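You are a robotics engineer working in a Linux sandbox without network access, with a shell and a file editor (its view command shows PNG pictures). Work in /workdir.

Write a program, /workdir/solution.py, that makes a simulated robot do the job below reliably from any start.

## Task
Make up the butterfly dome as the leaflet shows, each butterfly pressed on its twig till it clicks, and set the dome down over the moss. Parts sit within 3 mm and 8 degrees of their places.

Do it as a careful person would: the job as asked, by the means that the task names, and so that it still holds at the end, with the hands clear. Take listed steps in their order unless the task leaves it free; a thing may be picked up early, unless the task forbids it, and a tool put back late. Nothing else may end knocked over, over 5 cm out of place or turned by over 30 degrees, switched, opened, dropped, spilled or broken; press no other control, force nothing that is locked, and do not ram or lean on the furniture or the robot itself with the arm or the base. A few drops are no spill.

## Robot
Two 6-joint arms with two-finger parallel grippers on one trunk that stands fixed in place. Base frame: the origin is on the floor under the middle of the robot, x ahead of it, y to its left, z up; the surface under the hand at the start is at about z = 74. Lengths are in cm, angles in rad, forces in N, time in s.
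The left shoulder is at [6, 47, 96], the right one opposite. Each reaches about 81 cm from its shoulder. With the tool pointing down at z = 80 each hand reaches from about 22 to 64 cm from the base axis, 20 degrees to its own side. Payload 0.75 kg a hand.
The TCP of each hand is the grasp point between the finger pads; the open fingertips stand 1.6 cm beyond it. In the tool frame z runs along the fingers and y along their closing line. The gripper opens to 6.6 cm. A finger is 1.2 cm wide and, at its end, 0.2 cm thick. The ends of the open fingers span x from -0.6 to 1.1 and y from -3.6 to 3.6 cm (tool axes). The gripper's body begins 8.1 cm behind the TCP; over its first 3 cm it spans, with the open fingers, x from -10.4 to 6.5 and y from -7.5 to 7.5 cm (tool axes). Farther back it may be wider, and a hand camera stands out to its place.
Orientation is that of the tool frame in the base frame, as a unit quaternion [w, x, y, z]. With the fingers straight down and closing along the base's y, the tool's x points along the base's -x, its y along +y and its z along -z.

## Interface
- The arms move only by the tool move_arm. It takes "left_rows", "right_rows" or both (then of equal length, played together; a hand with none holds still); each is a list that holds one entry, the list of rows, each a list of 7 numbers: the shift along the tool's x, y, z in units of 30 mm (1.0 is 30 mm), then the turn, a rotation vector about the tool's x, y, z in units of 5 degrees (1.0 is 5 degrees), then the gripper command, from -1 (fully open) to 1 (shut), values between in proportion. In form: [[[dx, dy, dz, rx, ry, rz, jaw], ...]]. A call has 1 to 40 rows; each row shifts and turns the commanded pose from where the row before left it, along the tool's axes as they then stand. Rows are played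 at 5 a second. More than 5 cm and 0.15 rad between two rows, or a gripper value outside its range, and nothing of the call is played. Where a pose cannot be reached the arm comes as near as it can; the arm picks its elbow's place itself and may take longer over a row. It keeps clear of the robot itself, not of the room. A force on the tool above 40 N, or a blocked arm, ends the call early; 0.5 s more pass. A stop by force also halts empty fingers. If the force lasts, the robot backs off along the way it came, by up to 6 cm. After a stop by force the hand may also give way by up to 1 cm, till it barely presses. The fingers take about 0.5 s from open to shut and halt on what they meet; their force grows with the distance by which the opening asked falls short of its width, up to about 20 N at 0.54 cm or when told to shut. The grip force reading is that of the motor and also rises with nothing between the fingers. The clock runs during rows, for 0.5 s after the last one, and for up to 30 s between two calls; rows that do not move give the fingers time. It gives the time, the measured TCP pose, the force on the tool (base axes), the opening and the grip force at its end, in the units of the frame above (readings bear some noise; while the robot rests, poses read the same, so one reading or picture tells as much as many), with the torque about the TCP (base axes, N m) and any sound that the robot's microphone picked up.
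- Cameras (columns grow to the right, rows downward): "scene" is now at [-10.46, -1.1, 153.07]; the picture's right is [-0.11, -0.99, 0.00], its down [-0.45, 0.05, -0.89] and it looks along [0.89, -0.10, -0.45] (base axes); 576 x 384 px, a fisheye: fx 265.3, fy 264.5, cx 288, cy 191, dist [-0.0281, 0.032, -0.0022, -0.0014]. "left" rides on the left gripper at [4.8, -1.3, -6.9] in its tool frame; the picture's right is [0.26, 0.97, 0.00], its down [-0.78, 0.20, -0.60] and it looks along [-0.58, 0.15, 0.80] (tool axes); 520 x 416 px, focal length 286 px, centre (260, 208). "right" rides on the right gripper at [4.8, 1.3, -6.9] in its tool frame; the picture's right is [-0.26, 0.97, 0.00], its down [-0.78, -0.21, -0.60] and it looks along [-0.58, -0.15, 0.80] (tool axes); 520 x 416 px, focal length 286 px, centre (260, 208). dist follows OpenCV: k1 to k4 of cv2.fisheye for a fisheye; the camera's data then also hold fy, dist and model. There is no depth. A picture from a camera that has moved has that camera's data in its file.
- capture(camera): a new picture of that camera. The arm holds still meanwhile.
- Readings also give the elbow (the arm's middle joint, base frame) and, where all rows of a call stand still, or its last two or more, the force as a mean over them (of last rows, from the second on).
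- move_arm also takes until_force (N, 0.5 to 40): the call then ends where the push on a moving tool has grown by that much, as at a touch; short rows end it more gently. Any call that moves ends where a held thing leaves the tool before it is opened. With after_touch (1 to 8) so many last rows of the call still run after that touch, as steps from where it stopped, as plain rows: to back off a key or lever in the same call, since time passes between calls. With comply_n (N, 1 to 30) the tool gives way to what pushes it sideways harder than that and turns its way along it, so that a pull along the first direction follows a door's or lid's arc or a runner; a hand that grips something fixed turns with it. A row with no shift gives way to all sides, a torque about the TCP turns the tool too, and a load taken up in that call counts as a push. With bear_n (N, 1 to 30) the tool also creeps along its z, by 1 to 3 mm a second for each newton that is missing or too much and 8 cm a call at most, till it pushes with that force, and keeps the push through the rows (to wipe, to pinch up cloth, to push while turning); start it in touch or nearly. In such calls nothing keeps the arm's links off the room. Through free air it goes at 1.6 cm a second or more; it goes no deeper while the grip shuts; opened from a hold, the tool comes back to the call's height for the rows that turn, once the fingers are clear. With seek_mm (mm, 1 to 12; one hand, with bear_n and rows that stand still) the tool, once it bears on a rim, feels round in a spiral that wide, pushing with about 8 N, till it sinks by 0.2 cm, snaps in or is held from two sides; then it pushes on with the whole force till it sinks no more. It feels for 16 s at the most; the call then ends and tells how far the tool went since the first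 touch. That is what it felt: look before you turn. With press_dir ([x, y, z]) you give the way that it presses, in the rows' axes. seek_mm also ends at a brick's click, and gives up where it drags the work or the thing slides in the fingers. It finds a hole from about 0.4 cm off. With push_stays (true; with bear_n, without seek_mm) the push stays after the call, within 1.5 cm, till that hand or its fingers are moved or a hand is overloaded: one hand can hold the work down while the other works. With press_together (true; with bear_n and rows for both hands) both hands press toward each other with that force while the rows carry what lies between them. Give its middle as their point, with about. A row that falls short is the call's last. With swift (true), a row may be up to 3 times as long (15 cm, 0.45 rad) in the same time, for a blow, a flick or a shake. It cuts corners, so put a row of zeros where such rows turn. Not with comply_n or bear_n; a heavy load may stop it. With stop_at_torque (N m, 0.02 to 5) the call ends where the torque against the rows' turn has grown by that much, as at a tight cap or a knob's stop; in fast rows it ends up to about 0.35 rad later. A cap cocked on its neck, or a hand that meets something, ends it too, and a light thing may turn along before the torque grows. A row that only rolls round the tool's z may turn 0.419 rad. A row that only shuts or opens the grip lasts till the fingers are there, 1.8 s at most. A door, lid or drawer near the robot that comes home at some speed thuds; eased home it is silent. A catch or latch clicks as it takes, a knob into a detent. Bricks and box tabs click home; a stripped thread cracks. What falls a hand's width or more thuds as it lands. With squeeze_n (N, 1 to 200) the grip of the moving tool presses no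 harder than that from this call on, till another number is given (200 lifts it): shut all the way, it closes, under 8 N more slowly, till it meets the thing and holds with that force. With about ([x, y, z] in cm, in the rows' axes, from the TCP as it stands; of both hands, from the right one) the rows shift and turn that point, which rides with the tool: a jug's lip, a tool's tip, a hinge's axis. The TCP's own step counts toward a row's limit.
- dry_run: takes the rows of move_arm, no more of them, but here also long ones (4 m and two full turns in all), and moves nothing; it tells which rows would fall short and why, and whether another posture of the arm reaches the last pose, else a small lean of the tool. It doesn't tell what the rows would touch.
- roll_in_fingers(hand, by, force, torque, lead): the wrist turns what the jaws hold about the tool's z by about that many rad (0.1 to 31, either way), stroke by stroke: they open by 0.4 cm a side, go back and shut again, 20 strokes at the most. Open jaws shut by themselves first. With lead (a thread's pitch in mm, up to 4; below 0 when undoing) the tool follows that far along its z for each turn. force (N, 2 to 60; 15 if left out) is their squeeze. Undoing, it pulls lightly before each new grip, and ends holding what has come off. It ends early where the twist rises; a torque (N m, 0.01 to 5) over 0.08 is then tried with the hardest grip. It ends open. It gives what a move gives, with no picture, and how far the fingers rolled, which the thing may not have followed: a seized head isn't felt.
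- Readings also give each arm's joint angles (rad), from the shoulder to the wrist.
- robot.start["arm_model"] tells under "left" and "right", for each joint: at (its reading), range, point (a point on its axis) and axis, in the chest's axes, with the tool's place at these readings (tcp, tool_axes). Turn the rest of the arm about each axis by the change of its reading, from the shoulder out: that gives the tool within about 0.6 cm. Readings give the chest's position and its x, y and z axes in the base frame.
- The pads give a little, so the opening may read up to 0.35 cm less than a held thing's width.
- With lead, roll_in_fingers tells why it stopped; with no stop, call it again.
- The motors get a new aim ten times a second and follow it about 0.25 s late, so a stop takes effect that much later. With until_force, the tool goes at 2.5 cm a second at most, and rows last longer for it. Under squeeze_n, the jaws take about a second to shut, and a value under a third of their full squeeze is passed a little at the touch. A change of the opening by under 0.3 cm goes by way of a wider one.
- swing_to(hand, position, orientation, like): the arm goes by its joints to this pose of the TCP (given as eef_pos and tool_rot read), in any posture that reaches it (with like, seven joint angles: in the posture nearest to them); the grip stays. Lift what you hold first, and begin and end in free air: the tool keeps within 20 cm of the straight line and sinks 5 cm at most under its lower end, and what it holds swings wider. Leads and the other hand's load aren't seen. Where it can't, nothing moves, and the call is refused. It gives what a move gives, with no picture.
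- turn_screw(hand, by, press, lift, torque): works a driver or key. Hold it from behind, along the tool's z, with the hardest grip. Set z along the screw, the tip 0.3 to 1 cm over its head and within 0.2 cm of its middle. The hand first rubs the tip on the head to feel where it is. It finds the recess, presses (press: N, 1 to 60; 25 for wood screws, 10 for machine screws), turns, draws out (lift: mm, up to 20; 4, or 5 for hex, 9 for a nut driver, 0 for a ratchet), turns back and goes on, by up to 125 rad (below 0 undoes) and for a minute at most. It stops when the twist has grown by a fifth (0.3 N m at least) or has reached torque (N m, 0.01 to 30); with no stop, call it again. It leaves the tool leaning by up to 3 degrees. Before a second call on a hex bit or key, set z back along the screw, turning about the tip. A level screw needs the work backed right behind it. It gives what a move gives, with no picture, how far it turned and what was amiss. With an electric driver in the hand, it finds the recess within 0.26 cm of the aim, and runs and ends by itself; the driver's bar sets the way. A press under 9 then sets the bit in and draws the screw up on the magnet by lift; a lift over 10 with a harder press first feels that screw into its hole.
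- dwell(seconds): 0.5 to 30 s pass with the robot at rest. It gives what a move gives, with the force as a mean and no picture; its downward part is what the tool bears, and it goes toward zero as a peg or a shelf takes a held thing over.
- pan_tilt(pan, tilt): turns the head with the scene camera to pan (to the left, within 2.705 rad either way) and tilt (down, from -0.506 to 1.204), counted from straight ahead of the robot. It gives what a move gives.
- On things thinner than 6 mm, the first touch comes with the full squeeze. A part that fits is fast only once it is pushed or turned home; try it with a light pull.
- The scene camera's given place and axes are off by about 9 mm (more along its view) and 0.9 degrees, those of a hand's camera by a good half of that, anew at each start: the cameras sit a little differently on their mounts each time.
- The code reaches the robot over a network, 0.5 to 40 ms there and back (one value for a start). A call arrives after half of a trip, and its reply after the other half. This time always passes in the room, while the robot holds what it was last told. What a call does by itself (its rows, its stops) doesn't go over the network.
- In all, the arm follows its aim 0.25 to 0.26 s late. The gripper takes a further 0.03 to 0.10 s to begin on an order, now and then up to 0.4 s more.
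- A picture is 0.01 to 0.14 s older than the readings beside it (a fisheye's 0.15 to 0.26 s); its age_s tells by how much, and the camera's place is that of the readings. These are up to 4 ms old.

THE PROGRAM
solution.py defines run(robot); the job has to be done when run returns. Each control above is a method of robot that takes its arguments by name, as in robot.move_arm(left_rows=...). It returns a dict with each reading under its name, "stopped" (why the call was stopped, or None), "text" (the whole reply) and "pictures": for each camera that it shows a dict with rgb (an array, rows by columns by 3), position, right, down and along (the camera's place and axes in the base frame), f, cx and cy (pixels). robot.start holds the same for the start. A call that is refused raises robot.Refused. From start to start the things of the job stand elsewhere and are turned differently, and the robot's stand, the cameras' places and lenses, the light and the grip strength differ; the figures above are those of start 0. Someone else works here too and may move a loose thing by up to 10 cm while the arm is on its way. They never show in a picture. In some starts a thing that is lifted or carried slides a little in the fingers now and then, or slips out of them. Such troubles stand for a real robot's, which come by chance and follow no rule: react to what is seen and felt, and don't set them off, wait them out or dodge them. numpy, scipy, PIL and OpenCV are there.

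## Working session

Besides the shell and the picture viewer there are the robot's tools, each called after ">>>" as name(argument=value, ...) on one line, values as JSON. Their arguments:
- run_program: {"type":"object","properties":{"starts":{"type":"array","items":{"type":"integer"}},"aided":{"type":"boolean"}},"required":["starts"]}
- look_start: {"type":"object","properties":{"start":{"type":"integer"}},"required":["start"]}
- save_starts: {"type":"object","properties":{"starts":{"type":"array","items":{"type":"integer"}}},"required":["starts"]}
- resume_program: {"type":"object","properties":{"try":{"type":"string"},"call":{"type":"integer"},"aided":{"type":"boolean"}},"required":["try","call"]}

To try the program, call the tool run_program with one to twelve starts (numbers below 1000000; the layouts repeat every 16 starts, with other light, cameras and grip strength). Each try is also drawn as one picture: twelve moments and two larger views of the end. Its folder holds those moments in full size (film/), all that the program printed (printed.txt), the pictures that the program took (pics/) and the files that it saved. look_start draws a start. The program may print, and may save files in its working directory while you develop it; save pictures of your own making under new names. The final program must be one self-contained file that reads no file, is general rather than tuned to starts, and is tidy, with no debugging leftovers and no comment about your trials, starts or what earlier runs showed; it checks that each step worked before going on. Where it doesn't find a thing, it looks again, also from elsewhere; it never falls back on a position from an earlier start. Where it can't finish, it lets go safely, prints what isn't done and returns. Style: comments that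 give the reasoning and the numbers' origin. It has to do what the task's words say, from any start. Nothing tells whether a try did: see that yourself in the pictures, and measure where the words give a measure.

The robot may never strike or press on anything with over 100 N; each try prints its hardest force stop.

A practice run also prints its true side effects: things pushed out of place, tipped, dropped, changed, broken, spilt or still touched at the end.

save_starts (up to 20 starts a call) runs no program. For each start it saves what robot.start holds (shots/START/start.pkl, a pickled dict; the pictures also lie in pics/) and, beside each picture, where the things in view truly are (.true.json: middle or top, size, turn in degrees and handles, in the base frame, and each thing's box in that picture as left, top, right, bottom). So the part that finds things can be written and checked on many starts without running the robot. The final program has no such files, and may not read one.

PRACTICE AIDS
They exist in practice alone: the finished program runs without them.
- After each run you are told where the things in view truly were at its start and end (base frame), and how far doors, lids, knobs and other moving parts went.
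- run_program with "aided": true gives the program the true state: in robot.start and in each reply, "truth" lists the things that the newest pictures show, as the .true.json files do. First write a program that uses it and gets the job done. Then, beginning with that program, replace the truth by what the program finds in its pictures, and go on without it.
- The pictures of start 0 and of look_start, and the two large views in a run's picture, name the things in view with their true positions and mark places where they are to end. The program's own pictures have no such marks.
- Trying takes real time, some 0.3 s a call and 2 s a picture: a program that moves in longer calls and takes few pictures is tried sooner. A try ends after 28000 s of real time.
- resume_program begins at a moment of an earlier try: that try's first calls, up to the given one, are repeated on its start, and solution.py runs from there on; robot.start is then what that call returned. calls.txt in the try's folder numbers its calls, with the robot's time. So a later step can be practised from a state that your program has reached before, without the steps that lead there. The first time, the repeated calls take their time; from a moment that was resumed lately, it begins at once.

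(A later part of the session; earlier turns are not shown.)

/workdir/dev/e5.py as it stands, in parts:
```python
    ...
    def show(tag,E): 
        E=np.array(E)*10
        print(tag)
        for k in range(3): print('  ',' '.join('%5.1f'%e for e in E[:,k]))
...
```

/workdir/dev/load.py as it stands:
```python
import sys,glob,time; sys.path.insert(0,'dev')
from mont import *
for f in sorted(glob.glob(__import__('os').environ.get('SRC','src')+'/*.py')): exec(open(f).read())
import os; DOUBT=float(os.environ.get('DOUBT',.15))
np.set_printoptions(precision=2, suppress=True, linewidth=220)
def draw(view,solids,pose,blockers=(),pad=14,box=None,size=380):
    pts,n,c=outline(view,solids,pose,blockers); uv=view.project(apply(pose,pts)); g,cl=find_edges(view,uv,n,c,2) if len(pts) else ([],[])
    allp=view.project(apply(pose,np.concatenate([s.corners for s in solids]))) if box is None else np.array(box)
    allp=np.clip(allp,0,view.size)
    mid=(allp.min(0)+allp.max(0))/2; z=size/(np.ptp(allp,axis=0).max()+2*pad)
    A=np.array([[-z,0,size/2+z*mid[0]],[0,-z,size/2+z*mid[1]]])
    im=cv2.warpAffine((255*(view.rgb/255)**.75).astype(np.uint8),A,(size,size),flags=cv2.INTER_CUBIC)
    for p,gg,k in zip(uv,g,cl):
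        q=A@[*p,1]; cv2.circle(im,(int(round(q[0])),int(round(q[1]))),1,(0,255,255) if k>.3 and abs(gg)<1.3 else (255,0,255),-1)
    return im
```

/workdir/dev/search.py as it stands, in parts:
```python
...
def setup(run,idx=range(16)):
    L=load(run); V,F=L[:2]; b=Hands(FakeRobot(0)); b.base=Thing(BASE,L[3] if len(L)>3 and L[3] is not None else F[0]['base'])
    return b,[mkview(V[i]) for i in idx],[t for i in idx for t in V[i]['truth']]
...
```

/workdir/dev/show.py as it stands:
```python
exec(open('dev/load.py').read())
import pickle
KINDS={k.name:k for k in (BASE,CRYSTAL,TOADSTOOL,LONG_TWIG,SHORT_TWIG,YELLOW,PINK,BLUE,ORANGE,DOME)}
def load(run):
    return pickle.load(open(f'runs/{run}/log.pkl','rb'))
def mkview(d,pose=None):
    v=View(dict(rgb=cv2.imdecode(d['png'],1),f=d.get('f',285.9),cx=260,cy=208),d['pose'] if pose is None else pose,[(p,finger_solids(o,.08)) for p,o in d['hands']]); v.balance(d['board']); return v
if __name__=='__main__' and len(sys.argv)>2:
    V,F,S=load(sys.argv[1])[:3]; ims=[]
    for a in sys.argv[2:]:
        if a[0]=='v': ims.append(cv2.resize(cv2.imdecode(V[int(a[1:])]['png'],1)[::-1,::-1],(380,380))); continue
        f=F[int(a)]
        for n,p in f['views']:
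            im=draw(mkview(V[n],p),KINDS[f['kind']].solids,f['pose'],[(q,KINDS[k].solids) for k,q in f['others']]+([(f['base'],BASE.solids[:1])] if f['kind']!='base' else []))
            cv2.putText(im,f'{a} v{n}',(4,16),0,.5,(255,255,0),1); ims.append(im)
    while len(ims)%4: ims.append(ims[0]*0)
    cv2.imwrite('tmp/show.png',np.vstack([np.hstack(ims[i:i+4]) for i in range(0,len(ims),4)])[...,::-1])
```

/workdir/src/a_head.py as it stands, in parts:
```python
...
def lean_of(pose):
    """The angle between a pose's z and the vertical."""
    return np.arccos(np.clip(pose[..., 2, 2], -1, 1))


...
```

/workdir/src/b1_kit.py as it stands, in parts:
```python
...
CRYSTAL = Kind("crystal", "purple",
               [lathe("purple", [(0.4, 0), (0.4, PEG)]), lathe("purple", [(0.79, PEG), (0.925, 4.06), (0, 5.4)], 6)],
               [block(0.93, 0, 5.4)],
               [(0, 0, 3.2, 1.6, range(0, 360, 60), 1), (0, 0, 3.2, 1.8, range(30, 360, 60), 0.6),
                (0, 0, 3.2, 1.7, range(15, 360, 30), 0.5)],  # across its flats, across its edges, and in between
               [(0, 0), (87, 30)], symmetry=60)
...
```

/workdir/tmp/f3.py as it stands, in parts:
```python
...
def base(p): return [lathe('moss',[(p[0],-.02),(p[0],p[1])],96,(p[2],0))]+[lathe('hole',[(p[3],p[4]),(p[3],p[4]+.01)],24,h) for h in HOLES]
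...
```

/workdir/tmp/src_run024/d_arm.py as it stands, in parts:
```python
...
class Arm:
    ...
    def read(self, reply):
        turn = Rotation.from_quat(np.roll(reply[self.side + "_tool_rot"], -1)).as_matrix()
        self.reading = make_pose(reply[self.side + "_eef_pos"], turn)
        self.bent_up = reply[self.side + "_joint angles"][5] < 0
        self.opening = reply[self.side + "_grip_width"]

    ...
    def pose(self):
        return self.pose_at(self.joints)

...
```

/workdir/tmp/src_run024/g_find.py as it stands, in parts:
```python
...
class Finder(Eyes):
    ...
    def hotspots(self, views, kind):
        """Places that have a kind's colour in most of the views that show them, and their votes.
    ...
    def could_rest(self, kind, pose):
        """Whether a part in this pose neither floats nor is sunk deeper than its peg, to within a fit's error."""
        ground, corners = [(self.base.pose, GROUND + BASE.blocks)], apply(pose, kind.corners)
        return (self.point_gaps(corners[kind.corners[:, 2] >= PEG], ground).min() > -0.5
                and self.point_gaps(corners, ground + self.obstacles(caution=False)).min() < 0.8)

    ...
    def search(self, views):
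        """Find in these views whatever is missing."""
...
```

```bash
cd /workdir && cat src/h1_work.py src/i_job.py
```

```text
# ---------------------------------------------------------------- picking and placing

# Where to aim, try after try: outward from the shoulder and across that. Pressed, a foot slides outward, so
# the aim is short; a mouth catches it from 0.13 off, so later tries are spread that far against a steady error.
AIMS = [(-0.05, 0), (-0.05, 0), (-0.12, 0.12), (-0.12, -0.12), (-0.25, 0), (0.05, 0.1), (0.05, -0.1)]


class Hands(Planner):
    """Picks up parts and seats them."""

    def grasp(self, arm, thing, hold, width):
        self.park(self.other(arm))
        arm.jaw, arm.width = width + SPARE, width
        self.travel(arm, arm.solve(backed(gripping(thing.kind, thing.pose, hold), BACK)))
        fit = self.fit([self.snap(arm)], thing.kind, thing.pose, np.array([0.02, 0.02, 0.1, 0.3, 0.3, 0.08]), [thing],
                       frame=make_pose(thing.mark), reaches=WIDE)
        if fit.share < 0.4:
            raise Failed(f"the {thing.kind.name} isn't where it was")
        thing.pose = fit.pose
        for distance in (3.5, 2.0, 0.8, 0):
            arm.glide(backed(gripping(thing.kind, thing.pose, hold), distance), 0.5)
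        arm.set_jaw(0, squeeze_n=6)  # softly first, so that the first finger to touch doesn't flick it away
        arm.set_jaw(0, squeeze_n=200)
        if abs(arm.opening + 0.15 - width) > 0.6:
            raise Failed(f"the fingers closed to {arm.opening:.1f} on the {thing.kind.name}")
        arm.load, arm.grip = thing, inverse(arm.pose) @ thing.pose
        if thing.kind is CRYSTAL and arm.opening < 1.52:  # so narrow only with two flats turned to the pads
            askew = wrap(np.arctan2(arm.grip[1, 1], arm.grip[1, 0]) - 30 * DEG, 60 * DEG)
            arm.grip = arm.grip @ make_pose([0, 0, 0], about(2, askew))

    @staticmethod
    def lift(arm):
        """Raise the hand straight up by 3, or as far as it reaches."""
        start = arm.pose
        with contextlib.suppress(Unreachable):
            for height in (0.6, 1.5, 3):
                arm.glide(raised(start, height), 0.3)

    def release(self, arm):
        """Open the fingers a little, and draw them back clear of the part."""
        arm.relax()
        if arm.load:
            arm.load.pose, arm.load = arm.pose @ arm.grip, None
        if arm.jaw == 0:
            arm.set_jaw(min(max(arm.width, arm.opening) + SPARE, OPEN))
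        start = arm.pose
        try:
            for distance in (0.8, 2.2, BACK):
                arm.glide(raised(backed(start, distance), 0.15 * distance), 0.5)
        except Unreachable:
            self.lift(arm)

    def measure_grip(self, arm, views):
        """See how the part sits in the fingers. They fix it across the pads, but it may slide or swing in them."""
        thing, pads = arm.load, arm.pose @ make_pose(PAD)
        doubt = np.array([0.04, 0.1, 0.04, 0.25, 0.1, 0.25])
        fit = self.fit(views, thing.kind, arm.pose @ arm.grip, doubt, [thing], frame=pads)
        if fit.shares.mean() < 0.65:
            slides = [make_pose([0.8 * x, 0, 0.8 * z], about(1, 0.25 * turn))
                      for x, z, turn in np.vstack([np.eye(3), -np.eye(3), np.zeros(3)])]
            best = max((self.fit(views, thing.kind, pads @ slide @ make_pose(-PAD) @ arm.grip, 2 * doubt, [thing],
                                 frame=pads, reaches=WIDE) for slide in slides), key=lambda fit: fit.shares.mean())
            fit = best if best.shares.mean() > fit.shares.mean() + 0.1 / len(views) else fit
        if fit.shares.max() < 0.3 or not arm.holds:
            raise Failed(f"the {thing.kind.name} can't be made out in the fingers")
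        thing.pose = fit.pose
        if thing.kind.symmetry < 360:  # its outline hardly tells how it is turned about its axis
            thing.pose = aligned(arm.pose @ arm.grip, fit.pose)
        arm.grip = inverse(arm.pose) @ thing.pose

    def watch(self, arm, seat):
        """Look at the held part and its seat with both hands."""
        views = [self.snap(arm), self.snap(self.other(arm))]
        arm.load.pose = arm.pose @ arm.grip
        self.measure_seat(views, seat)
        self.measure_grip(arm, views)

    def measure_seat(self, views, seat):
        self.register(views, self.base, np.array([1e-4, 1e-4, 0.02, 0.15, 0.15, 1e-3]))
        if seat.holder:
            self.register(views, seat.holder.thing, spread(0.02, 0.05))

    def refit(self, views, thing, doubt, share=0.4):
        fit = self.fit(views, thing.kind, thing.pose, doubt, [thing])
        if fit.share > share:
            thing.pose = fit.pose
        return fit.share > share

    def seated_tools(self, arm, seat, step):
        """The poses of the tool that have the held part in its seat; a round part goes in any way round."""
        spins = np.arange(0, 360, seat.kind.symmetry or step) * DEG
        return self.goal(seat) @ make_pose([0, 0, 0], about(2, spins)) @ inverse(arm.grip)

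    def seated_tool(self, arm, seat):
        tools = self.seated_tools(arm, seat, 0.2)
        return tools[np.argmin(length(pose_gap(tools, arm.pose)[:, :3]))]

    def approach(self, arm, seat):
        """The merit of the best way to put the part in a seat as it is held, and the tool's pose above that."""
        tools = self.seated_tools(arm, seat, 5)
        merits = self.merit(arm, tools, arm.width, seat.clear + HOVER, arm.load)
        return merits.max(), raised(tools[np.argmax(merits)], seat.clear + HOVER)

    def bring(self, arm, seat):
        merit, tool = self.approach(arm, seat)
        if merit <= 0:
            raise Failed(f"the {seat.kind.name} can't be put there as it is held")
        self.park(self.other(arm))
        self.travel(arm, arm.solve(tool))

    def set_down(self, arm, seat):
        tool = self.seated_tool(arm, seat)
        for level in (2.2, 1.4, 0.8, 0.5):
            arm.glide(raised(tool, level), 0.3)
        arm.take_up()
        self.press(arm, tool, seat)

    def post_watcher(self, arm, seat):
        """Set the other hand to look at the seat from the side, across the carrying hand's line of sight."""
        mouth = self.goal(seat)[:3, 3] + seat.depth * UP
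        heading = np.arctan2(*(mouth - (arm.pose @ arm.mount)[:3, 3])[1::-1])
        if seat.kind is DOME:
            self.look(self.other(arm), mouth + 5 * UP, 26, 35 * DEG, across=heading, without=self.things)
        else:
            self.look(self.other(arm), mouth + 0.5 * UP, 17, (20 if seat.holder else 35) * DEG, across=heading)

    def aim_at(self, arm, seat, aside):
        """Lower the part till it is just over its seat's mouth, by eye. Gives the tool's pose to press on to."""
        tool = self.seated_tool(arm, seat)
        for level in np.arange(seat.depth + 0.8, self.offset(arm, tool)[2] + 0.2, 0.6)[::-1]:
            for _ in range(4):  # the dome passes the wings with only 0.5 to spare
                arm.glide(raised(tool, level), 0.2)
                if length(self.offset(arm, tool)[:2]) < 0.3:
                    break
        self.watch(arm, seat)
        tool = self.seated_tool(arm, seat)
        tool = shifted(tool, about(2, arm.joints[0]) @ [*aside, 0])
        # The joints move in steps of about 0.1 at the hand, so a glide ends within 0.08 only by luck.
        for level in np.linspace(0.6, 0.3, 6):
            arm.glide(raised(tool, seat.depth + level))
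            arm.take_up()
            if length(self.offset(arm, tool)[:2]) < 0.08:
                break
        return tool

    def insert(self, arm, seat):
        """Press the part home: a butterfly till it clicks, any other till it is seen down. On the rim, aim anew."""
        self.post_watcher(arm, seat)
        for aside in AIMS:
            self.watch(arm, seat)
            if lean_of(arm.load.pose) > 0.35:
                raise Failed(f"the {seat.kind.name} has swung in the fingers")
            if self.in_mouth(arm.load, seat):
                tool = self.seated_tool(arm, seat)
                arm.glide(raised(tool, self.offset(arm, tool)[2]))
            else:
                tool = self.aim_at(arm, seat, aside)
            self.press(arm, tool, seat)
            if self.has_clicked(seat):
                return
            if not seat.holder and self.offset(arm, tool)[2] < seat.depth / 2:
                self.watch(arm, seat)
                if self.in_mouth(arm.load, seat) and self.misfit(arm.load, seat)[2, 3] < 0.3:
                    return
            arm.relax()
            arm.glide(raised(arm.pose, seat.depth + HOVER - self.offset(arm, tool)[2]), 0.3)
        raise Failed(f"the {arm.load.kind.name} won't go home")

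    def has_clicked(self, seat):
        seat.clicked |= seat.holder is not None and "snap" in self.heard
        return seat.clicked

    @staticmethod
    def offset(arm, tool):
        """By the readings, where the held part's foot is from where it would be with the tool in this pose."""
        return apply(arm.pose, arm.grip[:3, 3]) - apply(tool, arm.grip[:3, 3])

    def press(self, arm, tool, seat):
        """Go down in small steps till the part clicks or stays behind the command."""
        level, self.heard = self.offset(arm, tool)[2], ""
        while "snap" not in self.heard:
            offset = self.offset(arm, tool)
            if offset[2] > seat.depth + 0.1:  # in the air, where only friction holds it back
                enough = 1.5
            elif offset[2] > 0.6 * seat.depth > 0:  # on the rim: only as hard as slides it down a chamfer
                enough = 1.0
            else:  # in its seat; at the bottom only a butterfly needs more than a touch
                enough = seat.push if offset[2] > 0.1 or seat.holder else min(seat.push, 0.7)
            if offset[2] - level > enough or offset[2] < -PEG:
                return
            arm.nudge(np.r_[-0.35 * offset[:2], -0.25])
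            level -= 0.25

    def check(self, thing, seat):
        """With the fingers off it, measure a part in its seat. Tells whether it is to be seen there."""
        views = [self.snap(arm) for arm in self.arms]
        if not seat.depth:  # it may have rolled or settled
            return self.refit(views, thing, np.array([0.05, 0.05, 0.2, 0.5, 0.5, 0.1]), 0.65)
        thing.pose = aligned(thing.pose, self.goal(seat))
        self.measure_seat(views, seat)
        return self.refit(views, thing, spread(0.05, 0.2))

    def misfit(self, thing, seat):
        return inverse(self.goal(seat)) @ thing.pose

    def in_mouth(self, thing, seat):
        gap = self.misfit(thing, seat)
        return length(gap[:2, 3]) < 0.7 and gap[2, 3] < 0.6 * seat.depth and lean_of(gap) < 0.35

    def sits(self, thing, seat):
        """Whether a part is within the task's 0.3 cm and 8 degrees of its seat."""
        gap = self.misfit(thing, seat)
        turn = length(rotvec(gap[:3, :3])) if thing.kind.symmetry == 360 else lean_of(gap)
        return length(gap[:3, 3]) < 0.3 and turn < 8 * DEG


# ---------------------------------------------------------------- the job

def leaflet():
    """The seats in the leaflet's order; within a step the far ones first, so that no hand reaches over a part."""
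    pegs = {hole: Seat(f"{kind.name} in the {hole} hole", kind, make_pose([*HOLES[hole], -PEG]), step,
                       depth=PEG + 0.1, push=1.2)  # the brass ring round a hole stands 0.1 proud
            for step, kind, hole in ((2, CRYSTAL, "rear"), (2, TOADSTOOL, "middle"), (2, TOADSTOOL, "front"),
                                     (3, LONG_TWIG, "rear right"), (3, SHORT_TWIG, "front right"),
                                     (3, LONG_TWIG, "rear left"), (3, SHORT_TWIG, "front left"))}
    pins = [Seat(f"{kind.name} on the {hole} twig", kind, make_pose((pegs[hole].kind.height - SOCKET) * UP), step,
                 pegs[hole], depth=SOCKET, push=3)
            for step, kind, hole in ((4, YELLOW, "front left"), (4, PINK, "front right"),
                                     (5, BLUE, "rear left"), (5, ORANGE, "rear right"))]
    # The dome's rim has to clear the highest butterflies, 10 over the plinth.
    dome = Seat("dome over the moss", DOME, make_pose(PLINTH * UP), 6, depth=-PLINTH, clear=10.2, push=0.6)
    return [*pegs.values(), *pins, dome]


class Job(Hands):
    """Works through the leaflet, and takes up again what goes wrong."""

    def __init__(self, robot):
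        super().__init__(robot)
        self.seats = leaflet()
        self.surveyed = False
        self.hints = []  # where missing things were last

    def open_seats(self):
        return [seat for seat in self.seats if not seat.thing]

    def loose(self, kind):
        seated = [seat.thing for seat in self.seats]
        return [thing for thing in self.things if thing.kind is kind and thing not in seated]

    def forget(self, thing):
        self.things.remove(thing)
        self.hints.append(np.r_[thing.mark[:2], self.base.pose[2, 3] + BOARD + thing.kind.mark[2]])

    def take_stock(self, seats):
        """Make sure of the dome, the one tall thing in the arms' way, and find what is missing for these seats."""
        if not self.surveyed:
            for arm in self.arms:
                self.park(arm)
            self.find_base()
            views = self.survey(self.arms, FAR_STOPS)
            self.search(views)
            self.hunt([])
            self.survey(self.arms[::-1], NEAR_STOPS, views)
            self.surveyed = True
        for dome in self.loose(DOME):
            with contextlib.suppress(Unreachable):
                view = self.look(self.nearest_arms(dome.mark)[0], dome.mark, 33, 55 * DEG, 0, without=[dome])
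                if not self.refit([view], dome, np.array([1e-3] * 3 + [0.2, 0.2, 0.02])):
                    self.forget(dome)
        if self.hints or not all(self.loose(seat.kind) for seat in seats):
            self.hunt(self.hints)
            self.hints = []

    def choose(self, seats):
        """The move for the first of these seats that has a good one, or else the best there is."""
        moves = []
        for seat in seats:
            moves += [self.plan(thing, seat) for thing in self.loose(seat.kind)]
            if any(move.merit > 0.05 for move in moves):
                break
        # A part that has fallen on the base goes first: it may lie in its twin's way.
        best = max(moves, key=lambda move: move.merit * (1 + 9 * (length(move.thing.mark - self.base.mark) < 8)),
                   default=None)
        if not best or best.merit <= 0:
            for thing in {move.thing for move in moves}:  # a second look may show it otherwise
                self.forget(thing)
            raise Failed(f"the {seats[0].kind.name} can't be {'gripped' if best else 'found'}")
        return best

    def deliver(self, arm, seat):
        """Take the held part to its seat; after a mishap that leaves it in the fingers, once more."""
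        for last in (False, True):
            try:
                arm.load.pose = arm.pose @ arm.grip
                if not self.in_mouth(arm.load, seat):
                    self.lift(arm)
                    self.measure_grip(arm, [self.snap(arm)])
                    self.bring(arm, seat)
                return self.insert(arm, seat) if seat.depth else self.set_down(arm, seat)
            except Failed:
                if self.has_clicked(seat):
                    return
                if last or not arm.holds:
                    raise

    def let_go(self, arm):
        """Empty a hand after a failure; what it still holds is first set down on a free spot."""
        with contextlib.suppress(Failed):
            self.park(self.other(arm))
        for rests in (None, None, [(arm.pose @ arm.grip)[:3, :3]]) if arm.holds else ():
            with contextlib.suppress(Failed):
                self.lift(arm)
                seat = max(self.stopovers(arm.load, rests), key=lambda seat: self.approach(arm, seat)[0], default=None)
                if seat and arm.holds:
                    self.bring(arm, seat)
                    self.set_down(arm, seat)
                    break
        for _ in range(3):
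            with contextlib.suppress(Failed):
                return self.release(arm)

    def carry_out(self, move):
        arm, thing, seat = move.arm, move.thing, move.seat
        taken_at, self.heard = thing.pose @ move.hold, ""
        try:
            self.grasp(arm, thing, move.hold, move.width)
            self.deliver(arm, seat)
            seat.pressings += 1
            self.release(arm)
        except Failed:
            self.spoiled.append(taken_at)
            self.let_go(arm)
            self.forget(thing)
            raise
        if not self.check(thing, seat):
            self.forget(thing)

    def claim(self, seats):
        """Count a seat done whose part is seen in it. Pressed home twice, a part is as well in as it will go."""
        for seat in seats:
            for thing in self.loose(seat.kind):
                placed = self.sits(thing, seat) or (seat.pressings > 1 and self.in_mouth(thing, seat))
                if placed and (seat.clicked or not seat.holder):
                    seat.thing = thing
                    return True
        return False

    def clear_hands(self):
        for arm in self.arms * 2:  # one arm may have to wait till the other is out of its way
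            with contextlib.suppress(Failed):
                self.park(arm)

    def advance(self):
        seats = [seat for seat in self.open_seats() if seat.step == self.open_seats()[0].step]
        self.take_stock(seats)
        if not self.claim(seats):
            self.carry_out(self.choose(seats))
            self.claim(seats)


def run(robot):
    job = Job(robot)
    fruitless = 0  # rounds since a seat was last done; a stopover or a dropped part costs one or two
    while job.open_seats() and fruitless < 10:
        before = len(job.open_seats())
        try:
            job.advance()
        except Failed as trouble:
            print(f"Trouble: {trouble}.")
            job.clear_hands()
        fruitless = 0 if len(job.open_seats()) < before else fruitless + 1
    job.clear_hands()
    for seat in job.seats:
        if not seat.thing:
            print(f"Not done: {seat.name}.")
        elif not job.sits(seat.thing, seat):
            print(f"Pressed home, but not seen to sit exactly: {seat.name}.")
```

```bash
cd /workdir && cat dev/search.py && cat dev/debug.py && cat dev/drops.py && ls runs | tail -60 | tr '\n' ' '; df -h /workdir | tail -1
```

```text
import sys; args=sys.argv[1:]; sys.argv=sys.argv[:1]
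exec(open('dev/show.py').read()); from fake import *
def setup(run,idx=range(16)):
    L=load(run); V,F=L[:2]; b=Hands(FakeRobot(0)); b.base=Thing(BASE,L[3] if len(L)>3 and L[3] is not None else F[0]['base'])
    return b,[mkview(V[i]) for i in idx],[t for i in idx for t in V[i]['truth']]
if __name__=='__main__':
  for run in args:
    b,views,T=setup(run); t0=time.time(); n=[0]; rec=b.recognise
    def r(*a): n[0]+=1; return rec(*a)
    b.recognise=r
    b.search(views); print(run,'missing',[k.name for k in b.missing()],n,'%.0fs'%(time.time()-t0))
    shift=b.base.pose[:3,3]-[t['centre'] for t in T if 'mossy' in t['name']][0]-[0,0,1.15]; out=[]
    for th in b.things:
        k=th.kind; c=apply(th.pose,(k.corners.min(0)+k.corners.max(0))/2)-shift
        t=min((t for t in T if k.name in t['name'] and 'board' not in t['name'] and 'leaflet' not in t['name']),key=lambda t:length(t['centre']-c))
        dy=wrap(np.degrees(yaw_of(th.pose))-t['yaw']-90,k.symmetry) if k.symmetry and t['tilt']<10 else 0
        out.append('%s %.0f %.0f/%d %.0f'%(k.name[:2],10*length(c-t['centre']),np.degrees(lean_of(th.pose)),t['tilt'],dy))
    print('  ',' | '.join(out),flush=True)

# ======== development only ========
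import pickle, time, traceback, sys
np.set_printoptions(precision=2, suppress=True, linewidth=200)
_LOGF=open('trace.txt','w'); _VIEWS=[]; _FITS=[]; _STATE={'truth':[], 't':0}
def say(*a): print('%.0f'%_STATE['t'],*a,file=_LOGF,flush=True)
def _wrap(cls,name,after=None,before=None):
    f=getattr(cls,name,None)
    if f is None: return
    def g(self,*a,**k):
        if before: before(self,*a,**k)
        t=time.process_time(); r=f(self,*a,**k); _STATE['dt']=time.process_time()-t
        if after: after(self,r,*a,**k)
        return r
    setattr(cls,name,g)
def _pose(P): return f"{P[:3,3]} lean {np.degrees(lean_of(P)):.1f} yaw {np.degrees(yaw_of(P)):.0f}"
def _truth(kind,P):
    c=apply(P,(kind.corners.min(0)+kind.corners.max(0))/2); T=[t for t in _STATE['truth'] if kind.name in t['name'] and 'board' not in t['name'] and 'leaflet' not in t['name']]
    if not T: return ''
    t=min(T,key=lambda t:length(t['centre']-c)); return f"| truth err {c-t['centre']} tilt {t['tilt']} yaw {t['yaw']+90}"
def _snap(self,v,arm):
    v.n=len(_VIEWS); _VIEWS.append(dict(png=cv2.imencode('.png',v.rgb.astype(np.uint8))[1],side=arm.side,motors=arm.motors,opening=arm.opening,pose=v.pose,board=arm.board_rgb,hands=[(a.pose,a.opening) for a in (arm,self.other(arm))],truth=_STATE['truth'],t=_STATE['t']))
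    say('  snap',v.n,arm.side,'eye',v.pose[:3,3])
def _orient(self,r,v):
    if hasattr(v,'n'): _VIEWS[v.n].update(pose=v.pose,board=v.arm.board_rgb,hands=[(v.blockers[0][0],v.opening)])
def _fit(self,f,views,kind,guess,doubt,without=(),**k):
    if _STATE.get('quiet'): return
    _FITS.append(dict(views=[(v.n,v.pose) for v in views],kind=kind.name,guess=guess,pose=f.pose,doubt=doubt,opts=k,base=self.base.pose,others=[(t.kind.name,t.pose) for t in self.things if t not in without]))
    if kind is BASE and len(views)==1 and f.share>.6: return
    say('  fit',len(_FITS)-1,kind.name,f.shares,f.counts,_pose(f.pose),'moved',f.pose[:3,3]-guess[:3,3],_truth(kind,f.pose) if kind is not BASE else '')
def _glide(self,r,goal,step=.5):
    p=self.grip[:3,3] if self.load else PAD
    say('    glide',self.side[0],'to',apply(goal,p),'miss(r,t,z mm)',(about(2,-self.wish[0])@(apply(self.pose,p)-apply(goal,p))*10).round(1),'F',_STATE['reply'][self.side+'_force'],'w',self.opening,'call',_STATE.get('n'))
def _tool(T): return f"{T[:3,3]} tilt {np.degrees(np.arcsin(-T[2,0])):.0f} head {np.degrees(np.arctan2(-T[0,1],T[1,1])):.0f}"
_wrap(Eyes,'snap',_snap); _wrap(Eyes,'orient',_orient); _wrap(Eyes,'fit',_fit); _wrap(Arm,'glide',_glide)
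_wrap(Arm,'set_jaw',lambda s,r,o,**k:say('    jaw',round(o,2),'->',s.opening,_STATE['reply'][s.side+'_grasp_force'],'call',_STATE.get('n')))
_wrap(Space,'travel',lambda s,r,a,g:say('  travel',a.side,_tool(a.pose_at(g)),'miss',a.pose[:3,3]-a.pose_at(g)[:3,3],'q',g,'call',_STATE.get('n')))
_wrap(Eyes,'calibrate',lambda s,r,V:say('  cal',list(V[-1].sightings),np.degrees(V[-1].arm.errors[:9]),V[-1].arm.errors[9:],_pose(s.base.pose),'%.1fs'%_STATE['dt']))
_wrap(Planner,'plan',lambda s,r,t,seat,*a,**k:say('PLAN',seat.name,'from',t.mark,'%.2f'%r.merit,r.arm.side,_tool(t.pose@r.hold),r.seat.name[:8],'%.1fs'%_STATE['dt']))
_wrap(Arm,'nudge',lambda s,r,d:say('    nudge',d,'foot',apply(s.pose,s.grip[:3,3] if s.load else PAD),'F',_STATE['reply'][s.side+'_force'],'w',s.opening,'call',_STATE.get('n')))
_wrap(Hands,'check',lambda s,r,t,seat:say('CHECK',seat.name,r,_pose(inverse(s.goal(seat))@t.pose)))
for _n in ('lift',): setattr(Hands,_n,lambda s,a,f=getattr(Hands,_n):f(a))
for _n in ('grasp','lift','release','bring','set_down','post_watcher','insert','press'): _wrap(Hands,_n,before=lambda s,*a,_n=_n,**k:say(_n.upper(),'call',_STATE.get('n')))
_wrap(Hands,'watch',lambda s,r,a,seat,*x,**k:say('  WATCH offset',s.misfit(a.load,seat)[:3,3],'lean %.1f'%np.degrees(lean_of(a.load.pose))))
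def _finit(s,*a): say('FAILED',*a); Exception.__init__(s,*a)
Failed.__init__=_finit
_wrap(Finder,'search',lambda s,r,v:(_STATE.update(quiet=0,base=s.base.pose),say('SEARCH',[x.n for x in v],'missing',[k.name for k in s.missing()],'%.0fs'%_STATE['dt']),[say('   found',t.kind.name,_pose(t.pose)) for t in s.things if t not in _STATE['had']]),lambda s,v:_STATE.update(quiet=1,had=list(s.things)))
_wrap(Job,'forget',lambda s,r,t:say('FORGET',t.kind.name))
class _Robot:
    def __init__(s,r): s.r=r; _STATE['n']=0
    def __getattr__(s,n):
        f=getattr(s.r,n)
        if n in('start','Refused'): return f
        def g(**k):
            _STATE['n']+=1; r=f(**k)
            if n=='capture':
                _STATE['truth']=r.get('truth',[])
                if k['camera']=='scene': _STATE.setdefault('scene',[]).append(r['pictures']['scene'])
            else:
                _STATE['reply']=r; _STATE['t']=r['time']
                x=[l for l in r['text'].split('\n') if not l.startswith(('stops so','left_','right_','chest','head ','time','left joints','right joints'))]
                if x: say('  TEXT',str(x)[:400])
            return r
        return g
_run=run
def run(robot):
    try: _run(_Robot(robot))
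    except Exception: say(traceback.format_exc()); print(traceback.format_exc()[-600:])
    finally: pickle.dump((_VIEWS,_FITS,_STATE.get('scene'),_STATE.get('base')),open('log.pkl','wb')); say('cpu',time.process_time())

# ======== development only: let parts fall on purpose ========
_rng=None; _dropped=set()
_travel=Space.travel
def _travel_drop(self,arm,goal):
    global _rng
    if _rng is None: _rng=np.random.default_rng(int(abs(self.robot.start['left_force'][0]*1000+self.robot.start['right_eef_pos'][0]*7919)))
    t=arm.load
    if t and t not in _dropped and t.kind is not DOME:
        _dropped.add(t)
        if _rng.random()<DROP.get(t.kind.name.split()[-1],0):
            way,_=self.route(arm,goal); k=max(2,int(len(way)*_rng.uniform(0.02,SHARE)))
            arm.trim=np.zeros(6); arm.follow(way[:k],rest=1)
            say('DROP',t.kind.name,(arm.pose@arm.grip)[:3,3])
            arm.set_jaw(arm.width+.5); arm.set_jaw(0)
    return _travel(self,arm,goal)
Space.travel=_travel_drop
_leaflet=leaflet
def leaflet(): 
    L=_leaflet(); return [L[i] for i in ONLY]
017_start11 017_start27 018_start11 018_start27 019_start14 019_start15 019_start4 019_start8 020_start1 020_start11 020_start15 020_start4 020_start6 020_start8 021_start0 021_start1 021_start11 021_start12 021_start13 021_start14 021_start15 021_start3 021_start7 021_start8 022_start11 022_start12 022_start13 022_start18 022_start20 022_start21 022_start22 022_start25 022_start26 022_start35 022_start39 022_start47 023_start48 023_start49 023_start50 023_start51 023_start52 023_start54 023_start56 023_start57 023_start58 023_start59 023_start62 023_start63 024_start65 024_start66 024_start67 024_start68 024_start70 024_start71 024_start72 024_start75 024_start76 024_start77 024_start78 024_start79 /dev/vda        252G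  7.4G   74G  10% /
```

```bash
cd /workdir && export OMP_NUM_THREADS=1 && (time python3 dev/search.py 022_start20 022_start13 022_start11 > tmp/s1.txt 2>&1 &  python3 dev/search.py 022_start39 022_start35 022_start47 > tmp/s2.txt 2>&1; wait); cat tmp/s1.txt tmp/s2.txt
```

```text
022_start20 missing [] [19] 17s
   do 8 0/0 0 | cr 3 0/0 3 | to 4 0/0 0 | to 2 0/0 0 | lo 1 0/0 0 | sh 2 0/0 0 | sh 2 0/0 0 | lo 2 0/0 0 | ye 2 0/0 1 | pi 2 0/0 0 | bl 0 0/0 1 | or 3 0/0 0
022_start13 missing [] [19] 19s
   do 5 0/0 0 | cr 3 0/0 -6 | to 4 0/0 0 | to 6 90/94 0 | lo 2 0/0 0 | sh 3 0/0 0 | sh 3 0/0 0 | lo 2 0/0 0 | ye 5 0/0 -0 | pi 5 0/0 -1 | bl 5 0/0 -0 | or 6 0/0 -0
022_start11 missing ['crystal'] [26] 17s
   do 2 0/0 0 | to 1 0/0 0 | to 1 0/0 0 | lo 1 0/0 0 | sh 1 0/0 0 | sh 2 0/0 0 | lo 1 0/0 0 | ye 4 0/0 -0 | pi 3 0/0 -0 | bl 2 0/0 -0 | or 5 0/0 -0
022_start39 missing [] [19] 20s
   do 4 0/0 0 | cr 4 88/87 0 | to 4 0/0 0 | to 3 0/0 0 | sh 2 0/0 0 | lo 3 0/0 0 | sh 4 0/0 0 | lo 2 0/0 0 | ye 5 0/0 1 | pi 5 0/0 1 | bl 3 0/0 1 | or 5 0/0 1
022_start35 missing [] [16] 17s
   do 1 0/0 0 | cr 2 0/0 -5 | to 3 75/77 0 | to 3 0/0 0 | lo 2 0/0 0 | sh 2 0/0 0 | sh 2 0/0 0 | lo 1 0/0 0 | ye 3 0/0 0 | pi 3 0/0 -0 | bl 1 0/0 0 | or 4 0/0 -0
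022_start47 missing [] [17] 17s
   do 3 0/0 0 | cr 2 0/0 -1 | to 2 0/0 0 | to 3 0/0 0 | lo 2 0/0 0 | sh 3 0/0 0 | sh 2 0/0 0 | lo 2 0/0 0 | ye 4 0/0 0 | pi 3 0/0 -0 | bl 2 0/0 1 | or 3 0/0 0
real	0m55.068s
user	0m53.870s
sys	0m0.376s
```

```bash
cd /workdir && grep -n "SEARCH" runs/022_start11/trace.txt runs/024_start75/trace.txt | cut -c1-200; grep -n "FAILED\|PLAN\|SEARCH\|found" runs/024_start66/trace.txt | cut -c1-200 | tail -32
```

```text
runs/022_start11/trace.txt:52:109 SEARCH [0, 1, 2, 3, 4, 5, 6, 7, 8, 9, 10, 11, 12, 13, 14, 15] missing [] 14s
runs/024_start75/trace.txt:52:104 SEARCH [0, 1, 2, 3, 4, 5, 6, 7, 8, 9, 10, 11, 12, 13, 14, 15] missing [] 14s
57:114    found long twig [50.42 14.65 75.38] lean 0.1 yaw -30
58:114    found short twig [44.42 14.59 75.33] lean 0.2 yaw -8
59:114    found short twig [56.47 14.64 75.13] lean 0.1 yaw -4
60:114    found long twig [38.42 14.68 75.3 ] lean 0.4 yaw -4
61:114    found yellow butterfly [ 37.01 -16.43  76.1 ] lean 0.3 yaw 0
62:114    found pink butterfly [ 44.45 -24.75  76.25] lean 0.3 yaw -0
63:114    found blue butterfly [ 44.43 -16.26  76.27] lean 0.1 yaw -1
64:114    found orange butterfly [ 37.01 -24.77  76.11] lean 0.0 yaw 0
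81:175 PLAN crystal in the rear hole from [36.66  8.27 77.93] 0.89 right [36.63  8.24 79.21] tilt 30 head 38 crystal  0.3s
149:250 PLAN toadstool in the middle hole from [65.56 15.4  77.36] 0.74 left [65.47 15.47 77.71] tilt 35 head -37 toadstoo 0.3s
150:250 PLAN toadstool in the middle hole from [29.99 22.52 76.91] 0.81 left [30.03 22.54 77.28] tilt 30 head -151 toadstoo 0.4s
225:335 PLAN toadstool in the front hole from [65.56 15.4  77.36] 0.74 left [65.47 15.47 77.71] tilt 35 head -37 toadstoo 0.6s
296:408 PLAN long twig in the rear right hole from [50.46 14.64 79.68] 0.97 left [50.52 14.74 81.55] tilt 35 head -120 long twi 0.9s
297:408 PLAN long twig in the rear right hole from [38.46 14.67 79.6 ] 1.00 right [38.42 14.56 81.47] tilt 35 head 66 long twi 1.0s
373:493 PLAN short twig in the front right hole from [44.45 14.61 77.93] 0.80 left [44.45 14.57 80.41] tilt 30 head 82 short tw 0.8s
374:493 PLAN short twig in the front right hole from [56.5  14.63 77.73] 0.79 left [56.51 14.68 80.21] tilt 30 head -94 short tw 0.6s
445:586 PLAN long twig in the rear left hole from [50.46 14.64 79.68] 1.09 left [50.43 14.67 81.56] tilt 30 head -40 long twi 0.9s
513:662 PLAN short twig in the front left hole from [56.5  14.63 77.73] 0.89 left [56.47 14.66 80.21] tilt 30 head -34 short tw 0.6s
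595:732 PLAN yellow butterfly on the front left twig from [ 36.97 -16.4   77.44] 0.86 right [ 37.19 -16.55  78.18] tilt 20 head 33 yellow b 0.3s
658:811 PLAN pink butterfly on the front right twig from [ 44.41 -24.74  77.59] 0.84 right [ 44.63 -24.89  78.33] tilt 20 head 33 pink but 0.3s
725:900 PLAN blue butterfly on the rear left twig from [ 44.4  -16.25  77.61] 0.67 right [ 44.56 -16.44  78.36] tilt 25 head 32 blue but 0.2s
744:933 FAILED the blue butterfly can't be put there as it is held
752:937 FAILED the blue butterfly can't be put there as it is held
787:1003 SEARCH [129, 130, 131] missing [] 1s
788:1003    found blue butterfly [36.   -8.81 74.92] lean 0.1 yaw 139
789:1003 PLAN blue butterfly on the rear left twig from [36.01 -8.82 76.26] 0.89 right [36.08 -8.58 77.  ] tilt 30 head 172 blue but 0.3s
866:1084 PLAN orange butterfly on the rear right twig from [ 36.96 -24.76  77.45] 0.85 right [ 37.24 -24.87  78.17] tilt 15 head 33 orange b 0.2s
943:1162 PLAN dome over the moss from [ 57.43 -22.08  90.35] 0.99 right [ 57.32 -22.12  91.59] tilt 35 head 22 dome ove 0.2s
963:1195 FAILED the right arm was stopped: stopped in row 12 (right hand): the held thing left the tool; the commanded pose is now the measured one
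977:1223 SEARCH [154, 155, 156] missing [] 0s
978:1223    found dome [ 57.71 -21.    75.15] lean 0.1 yaw -4
979:1223 PLAN dome over the moss from [ 57.68 -21.01  90.28] 0.98 right [ 57.6  -21.09  91.52] tilt 35 head 46 dome ove 0.2s
```

```bash
cd /workdir && export OMP_NUM_THREADS=1 && cat > tmp/t1.py <<'EOF'
import sys; sys.argv=sys.argv[:1]
__name__='x'
exec(open('dev/search.py').read())
b,views,T=setup('022_start11')
print([ (t['name'],t['centre'],t['tilt']) for t in T if 'crystal' in t['name']][:1], b.base.pose[:3,3])
places,votes=b.hotspots(views,CRYSTAL)
print(len(places), places[np.argsort(-votes)[:5]], np.sort(-votes)[:5])
f0=b.fit
def f(views,kind,guess,*a,**k):
    r=f0(views,kind,guess,*a,**k)
    if kind is CRYSTAL: print('  ',r.pose[:3,3].round(1),'lean %.0f'%np.degrees(lean_of(r.pose)),r.shares.round(2),r.counts,r.evidence,b.could_rest(kind,r.pose))
    return r
b.fit=f
b.search(views)
EOF
python3 tmp/t1.py; cat dev/show.py | head -60
```

```text
[('crystal point', [29.5, -11.3, 76.7], 0)] [ 49.32 -11.33  77.49]
109 [[ 66.73  28.49  78.  ]
 [ 29.38 -10.7   77.75]
 [ 29.21 -11.19  77.25]
 [ 29.19 -11.34  77.  ]
 [ 29.23 -11.03  77.5 ]] [-5. -5. -5. -5. -5.]
   [66.8 28.2 77.2] lean 0 [0.22 0.26 0.16 0.14 0.  ] [49 31 32 29  9] -94.0 False
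   [66.6 32.2 76.5] lean 74 [0.47 0.45 0.41 0.27 0.19] [70 33 22 15 16] -28.0 False
   [67.2 27.5 77.7] lean 100 [0.44 0.36 0.43 0.21 0.28] [73 33 23 14 18] -37.0 False
   [67.6 27.5 77.6] lean 96 [0.47 0.31 0.41 0.16 0.19] [76 36 22 19 21] -48.0 False
   [ 29.2 -11.1  75.5] lean 0 [0.39 0.36 0.3  0.42 0.33] [28 36 56 48 39] -59.0 False
   [29.1 -9.9 77.7] lean 79 [0.24 0.15 0.2  0.2  0.23] [51 53 66 54 48] -162.0 False
   [ 28.7 -11.9  77.9] lean 78 [0.12 0.21 0.49 0.1  0.19] [56 47 51 48 42] -134.0 False
   [ 28.5 -11.1  78. ] lean 92 [0.15 0.16 0.11 0.19 0.27] [55 55 76 57 33] -186.0 False
   [64.9 27.4 77.8] lean 0 [0.19 0.29 0.33 0.18 0.32 0.13] [48 34  6 34 28 15] -85.0 False
   [69.6 28.8 78. ] lean 85 [0.29 0.54 0.5  0.32 0.42 0.08] [51 24  6 25 24 11] -35.0 False
   [65.6 27.2 78.3] lean 94 [0.31 0.5  0.25 0.25 0.35 0.  ] [54 24  4 24 23  7] -44.0 False
   [73.3 32.2 73.6] lean 0 [0.23 0.19 0.07 0.08] [47 27 29 25] -88.0 True
   [75.5 37.1 74.9] lean 83 [0.   0.17 0.23 0.25] [25 23 13 11] -52.0 True
   [68.4 35.2 74.2] lean 82 [0.07 0.03 0.43 0.14] [56 29 28 21] -94.0 True
   [71.3 34.6 74.7] lean 76 [0.05 0.09 0.54 0.44] [55 32 28 25] -76.0 True
   [71.6 31.6 75.2] lean 0 [0.19 0.03 0.14 0.24] [48 30 29 25] -92.0 False
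   [67.  33.5 75.6] lean 88 [0.08 0.1  0.32 0.26] [59 29 28 27] -95.0 False
   [75.  34.3 75.6] lean 87 [0.   0.11 0.18 0.33] [38 19 17 18] -70.0 False
   [75.3 32.3 76. ] lean 85 [0.11 0.14 0.52 0.48] [45 22 21 23] -51.0 False
   [70.1 30.1 75.2] lean 0 [0.19 0.23 0.19 0.12] [47 30 31 26] -84.0 False
   [73.7 31.7 76.8] lean 89 [0.35 0.36 0.32 0.29] [51 22 19 21] -37.0 False
   [66.7 34.  76.1] lean 85 [0.33 0.2  0.45 0.1 ] [76 35 22 20] -65.0 False
   [69.4 28.9 77.1] lean 94 [0.3  0.29 0.44 0.53] [50 21 18 19] -30.0 False
   [68.3 28.8 75.9] lean 0 [0.24 0.31 0.   0.15] [46 32 31 27] -86.0 False
   [66.2 33.8 76.7] lean 87 [0.32 0.23 0.48 0.17] [75 35 21 18] -59.0 False
   [72.  30.2 77.2] lean 91 [0.44 0.43 0.32 0.27] [52 23 22 22] -27.0 False
   [67.6 28.1 77.4] lean 88 [0.35 0.33 0.35 0.35] [55 24 20 20] -37.0 False
   [64.2 26.1 78.3] lean 0 [0.   0.35 0.2  0.3  0.21] [47 34 35 30 14] -98.0 False
   [67.3 28.  80.3] lean 100 [0.11 0.43 0.19 0.19 0.06] [62 30 26 27 18] -101.0 False
   [62.7 25.3 80.9] lean 81 [0.07 0.48 0.13 0.32 0.  ] [68 29 23 22  9] -93.0 False
   [75.9 33.1 70.8] lean 0 [0.2  0.19 0.19] [41 26 27] -58.0 False
   [72.  32.9 74.9] lean 87 [0.22 0.29 0.78] [40 24 23] -19.0 True
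   [76.9 33.8 75.1] lean 83 [0.41 0.39 0.57] [41 18 14] -9.0 True
   [61.7 25.  80.4] lean 0 [0.   0.38 0.44 0.07] [50 37 32 14] -75.0 False
   [66.  27.6 82.1] lean 93 [0.09 0.52 0.3  0.  ] [66 31 27  9] -73.0 False
   [63.  30.3 82.4] lean 94 [0.07 0.14 0.29 0.  ] [86 35 17  0] -106.0 False
   [61.8 24.7 81.8] lean 87 [0.03 0.48 0.27 0.  ] [66 29 22  7] -80.0 False
   [ 29.3 -11.1  75.9] lean 0 [0.39 0.32 0.2  0.35 0.28] [28 37 60 49 39] -87.0 False
   [ 29.1 -10.   78. ] lean 81 [0.21 0.13 0.19 0.14 0.28] [53 52 63 56 50] -170.0 False
   [ 28.6 -11.7  78.2] lean 78 [0.14 0.18 0.57 0.17 0.11] [57 49 49 48 38] -127.0 False
   [ 30.  -11.4  78. ] lean 99 [0.16 0.14 0.11 0.24 0.17] [50 58 87 45 64] -208.0 False
   [59.7 24.3 82.5] lean 0 [0.   0.33 0.09] [53 42 33] -94.0 False
   [63. 28. 83.] lean 85 [0.05 0.26 0.56] [76 31 18] -81.0 False
   [58.4 29.2 84.1] lean 90 [0.   0.35 0.33] [99 43 15] -117.0 False
   [62.4 24.4 83.4] lean 78 [0.   0.33 0.3 ] [62 30 30] -84.0 False
   [58.6 23.8 83.5] lean 0 [0.   0.32 0.15] [56 44 33] -95.0 False
   [62.5 25.4 84. ] lean 78 [0.   0.52 0.3 ] [65 27 27] -75.0 False
   [59.7 28.3 84.1] lean 83 [0.   0.31 0.5 ] [90 39 14] -105.0 False
   [57.7 23.6 84.8] lean 103 [0.   0.46 0.33] [63 26 27] -74.0 False
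   [75.2 32.4 71. ] lean 0 [0.2  0.2  0.19] [41 25 26] -56.0 False
   [71.9 34.5 74.4] lean 77 [0.1  0.17 0.61] [41 29 28] -46.0 True
   [76.5 33.1 75.4] lean 102 [0.14 0.24 0.5 ] [36 29 28] -41.0 True
exec(open('dev/load.py').read())
import pickle
KINDS={k.name:k for k in (BASE,CRYSTAL,TOADSTOOL,LONG_TWIG,SHORT_TWIG,YELLOW,PINK,BLUE,ORANGE,DOME)}
def load(run):
    return pickle.load(open(f'runs/{run}/log.pkl','rb'))
def mkview(d,pose=None):
    v=View(dict(rgb=cv2.imdecode(d['png'],1),f=d.get('f',285.9),cx=260,cy=208),d['pose'] if pose is None else pose,[(p,finger_solids(o,.08)) for p,o in d['hands']]); v.balance(d['board']); return v
if __name__=='__main__' and len(sys.argv)>2:
    V,F,S=load(sys.argv[1])[:3]; ims=[]
    for a in sys.argv[2:]:
        if a[0]=='v': ims.append(cv2.resize(cv2.imdecode(V[int(a[1:])]['png'],1)[::-1,::-1],(380,380))); continue
        f=F[int(a)]
        for n,p in f['views']:
            im=draw(mkview(V[n],p),KINDS[f['kind']].solids,f['pose'],[(q,KINDS[k].solids) for k,q in f['others']]+([(f['base'],BASE.solids[:1])] if f['kind']!='base' else []))
            cv2.putText(im,f'{a} v{n}',(4,16),0,.5,(255,255,0),1); ims.append(im)
    while len(ims)%4: ims.append(ims[0]*0)
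    cv2.imwrite('tmp/show.png',np.vstack([np.hstack(ims[i:i+4]) for i in range(0,len(ims),4)])[...,::-1])
```

```bash
cd /workdir && export OMP_NUM_THREADS=1 && cat > tmp/t1.py <<'EOF'
import sys; sys.argv=sys.argv[:1]
__name__='x'
exec(open('dev/search.py').read())
b,views,T=setup('022_start11')
f0=b.fit; ims=[]
def f(views,kind,guess,*a,**k):
    r=f0(views,kind,guess,*a,**k)
    if kind is CRYSTAL and guess[0,3]<40 and lean_of(guess)<.1:
        print('  ',guess[:3,3].round(1),r.pose[:3,3].round(1),'lean %.0f'%np.degrees(lean_of(r.pose)),r.shares.round(2),r.counts,r.evidence,b.could_rest(kind,r.pose),getattr(r,'drifts',0))
        if not ims:
            for v in views: ims.append(draw(v,kind.solids,r.pose,[]))
    return r
b.fit=f
b.search(views)
while len(ims)%3: ims.append(ims[0]*0)
cv2.imwrite('tmp/show.png',np.vstack([np.hstack(ims[i:i+3]) for i in range(0,len(ims),3)])[...,::-1])
EOF
SRC=tmp/src_run024 python3 tmp/t1.py; python3 tmp/t1.py
```

```text
   [ 29.3 -11.1  76.4] [ 29.2 -11.   75.3] lean 0 [0.36 0.31 0.28 0.38 0.15] [28 36 57 47 39] -85 False 0
   [ 29.3 -11.8  77.1] [ 29.3 -11.1  75.5] lean 0 [0.41 0.33 0.16 0.36 0.3 ] [27 36 58 47 40] -86 False 0
   [ 29.3 -11.1  76.4] [ 29.2 -11.1  75.5] lean 0 [0.39 0.36 0.3  0.42 0.33] [28 36 56 48 39] -59.0 False [[ 0.03 -0.03  0.01]
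 [-0.09 -0.12  0.05]
 [-0.07  0.13 -0.1 ]
 [ 0.04  0.06  0.01]
 [ 0.07 -0.09 -0.03]]
   [ 29.3 -11.8  77.1] [ 29.3 -11.1  75.9] lean 0 [0.39 0.32 0.2  0.35 0.28] [28 37 60 49 39] -87.0 False [[ 0.03 -0.1  -0.01]
 [-0.07  0.04 -0.  ]
 [-0.11  0.12  0.01]
 [ 0.12  0.    0.07]
 [ 0.09 -0.05 -0.01]]
```

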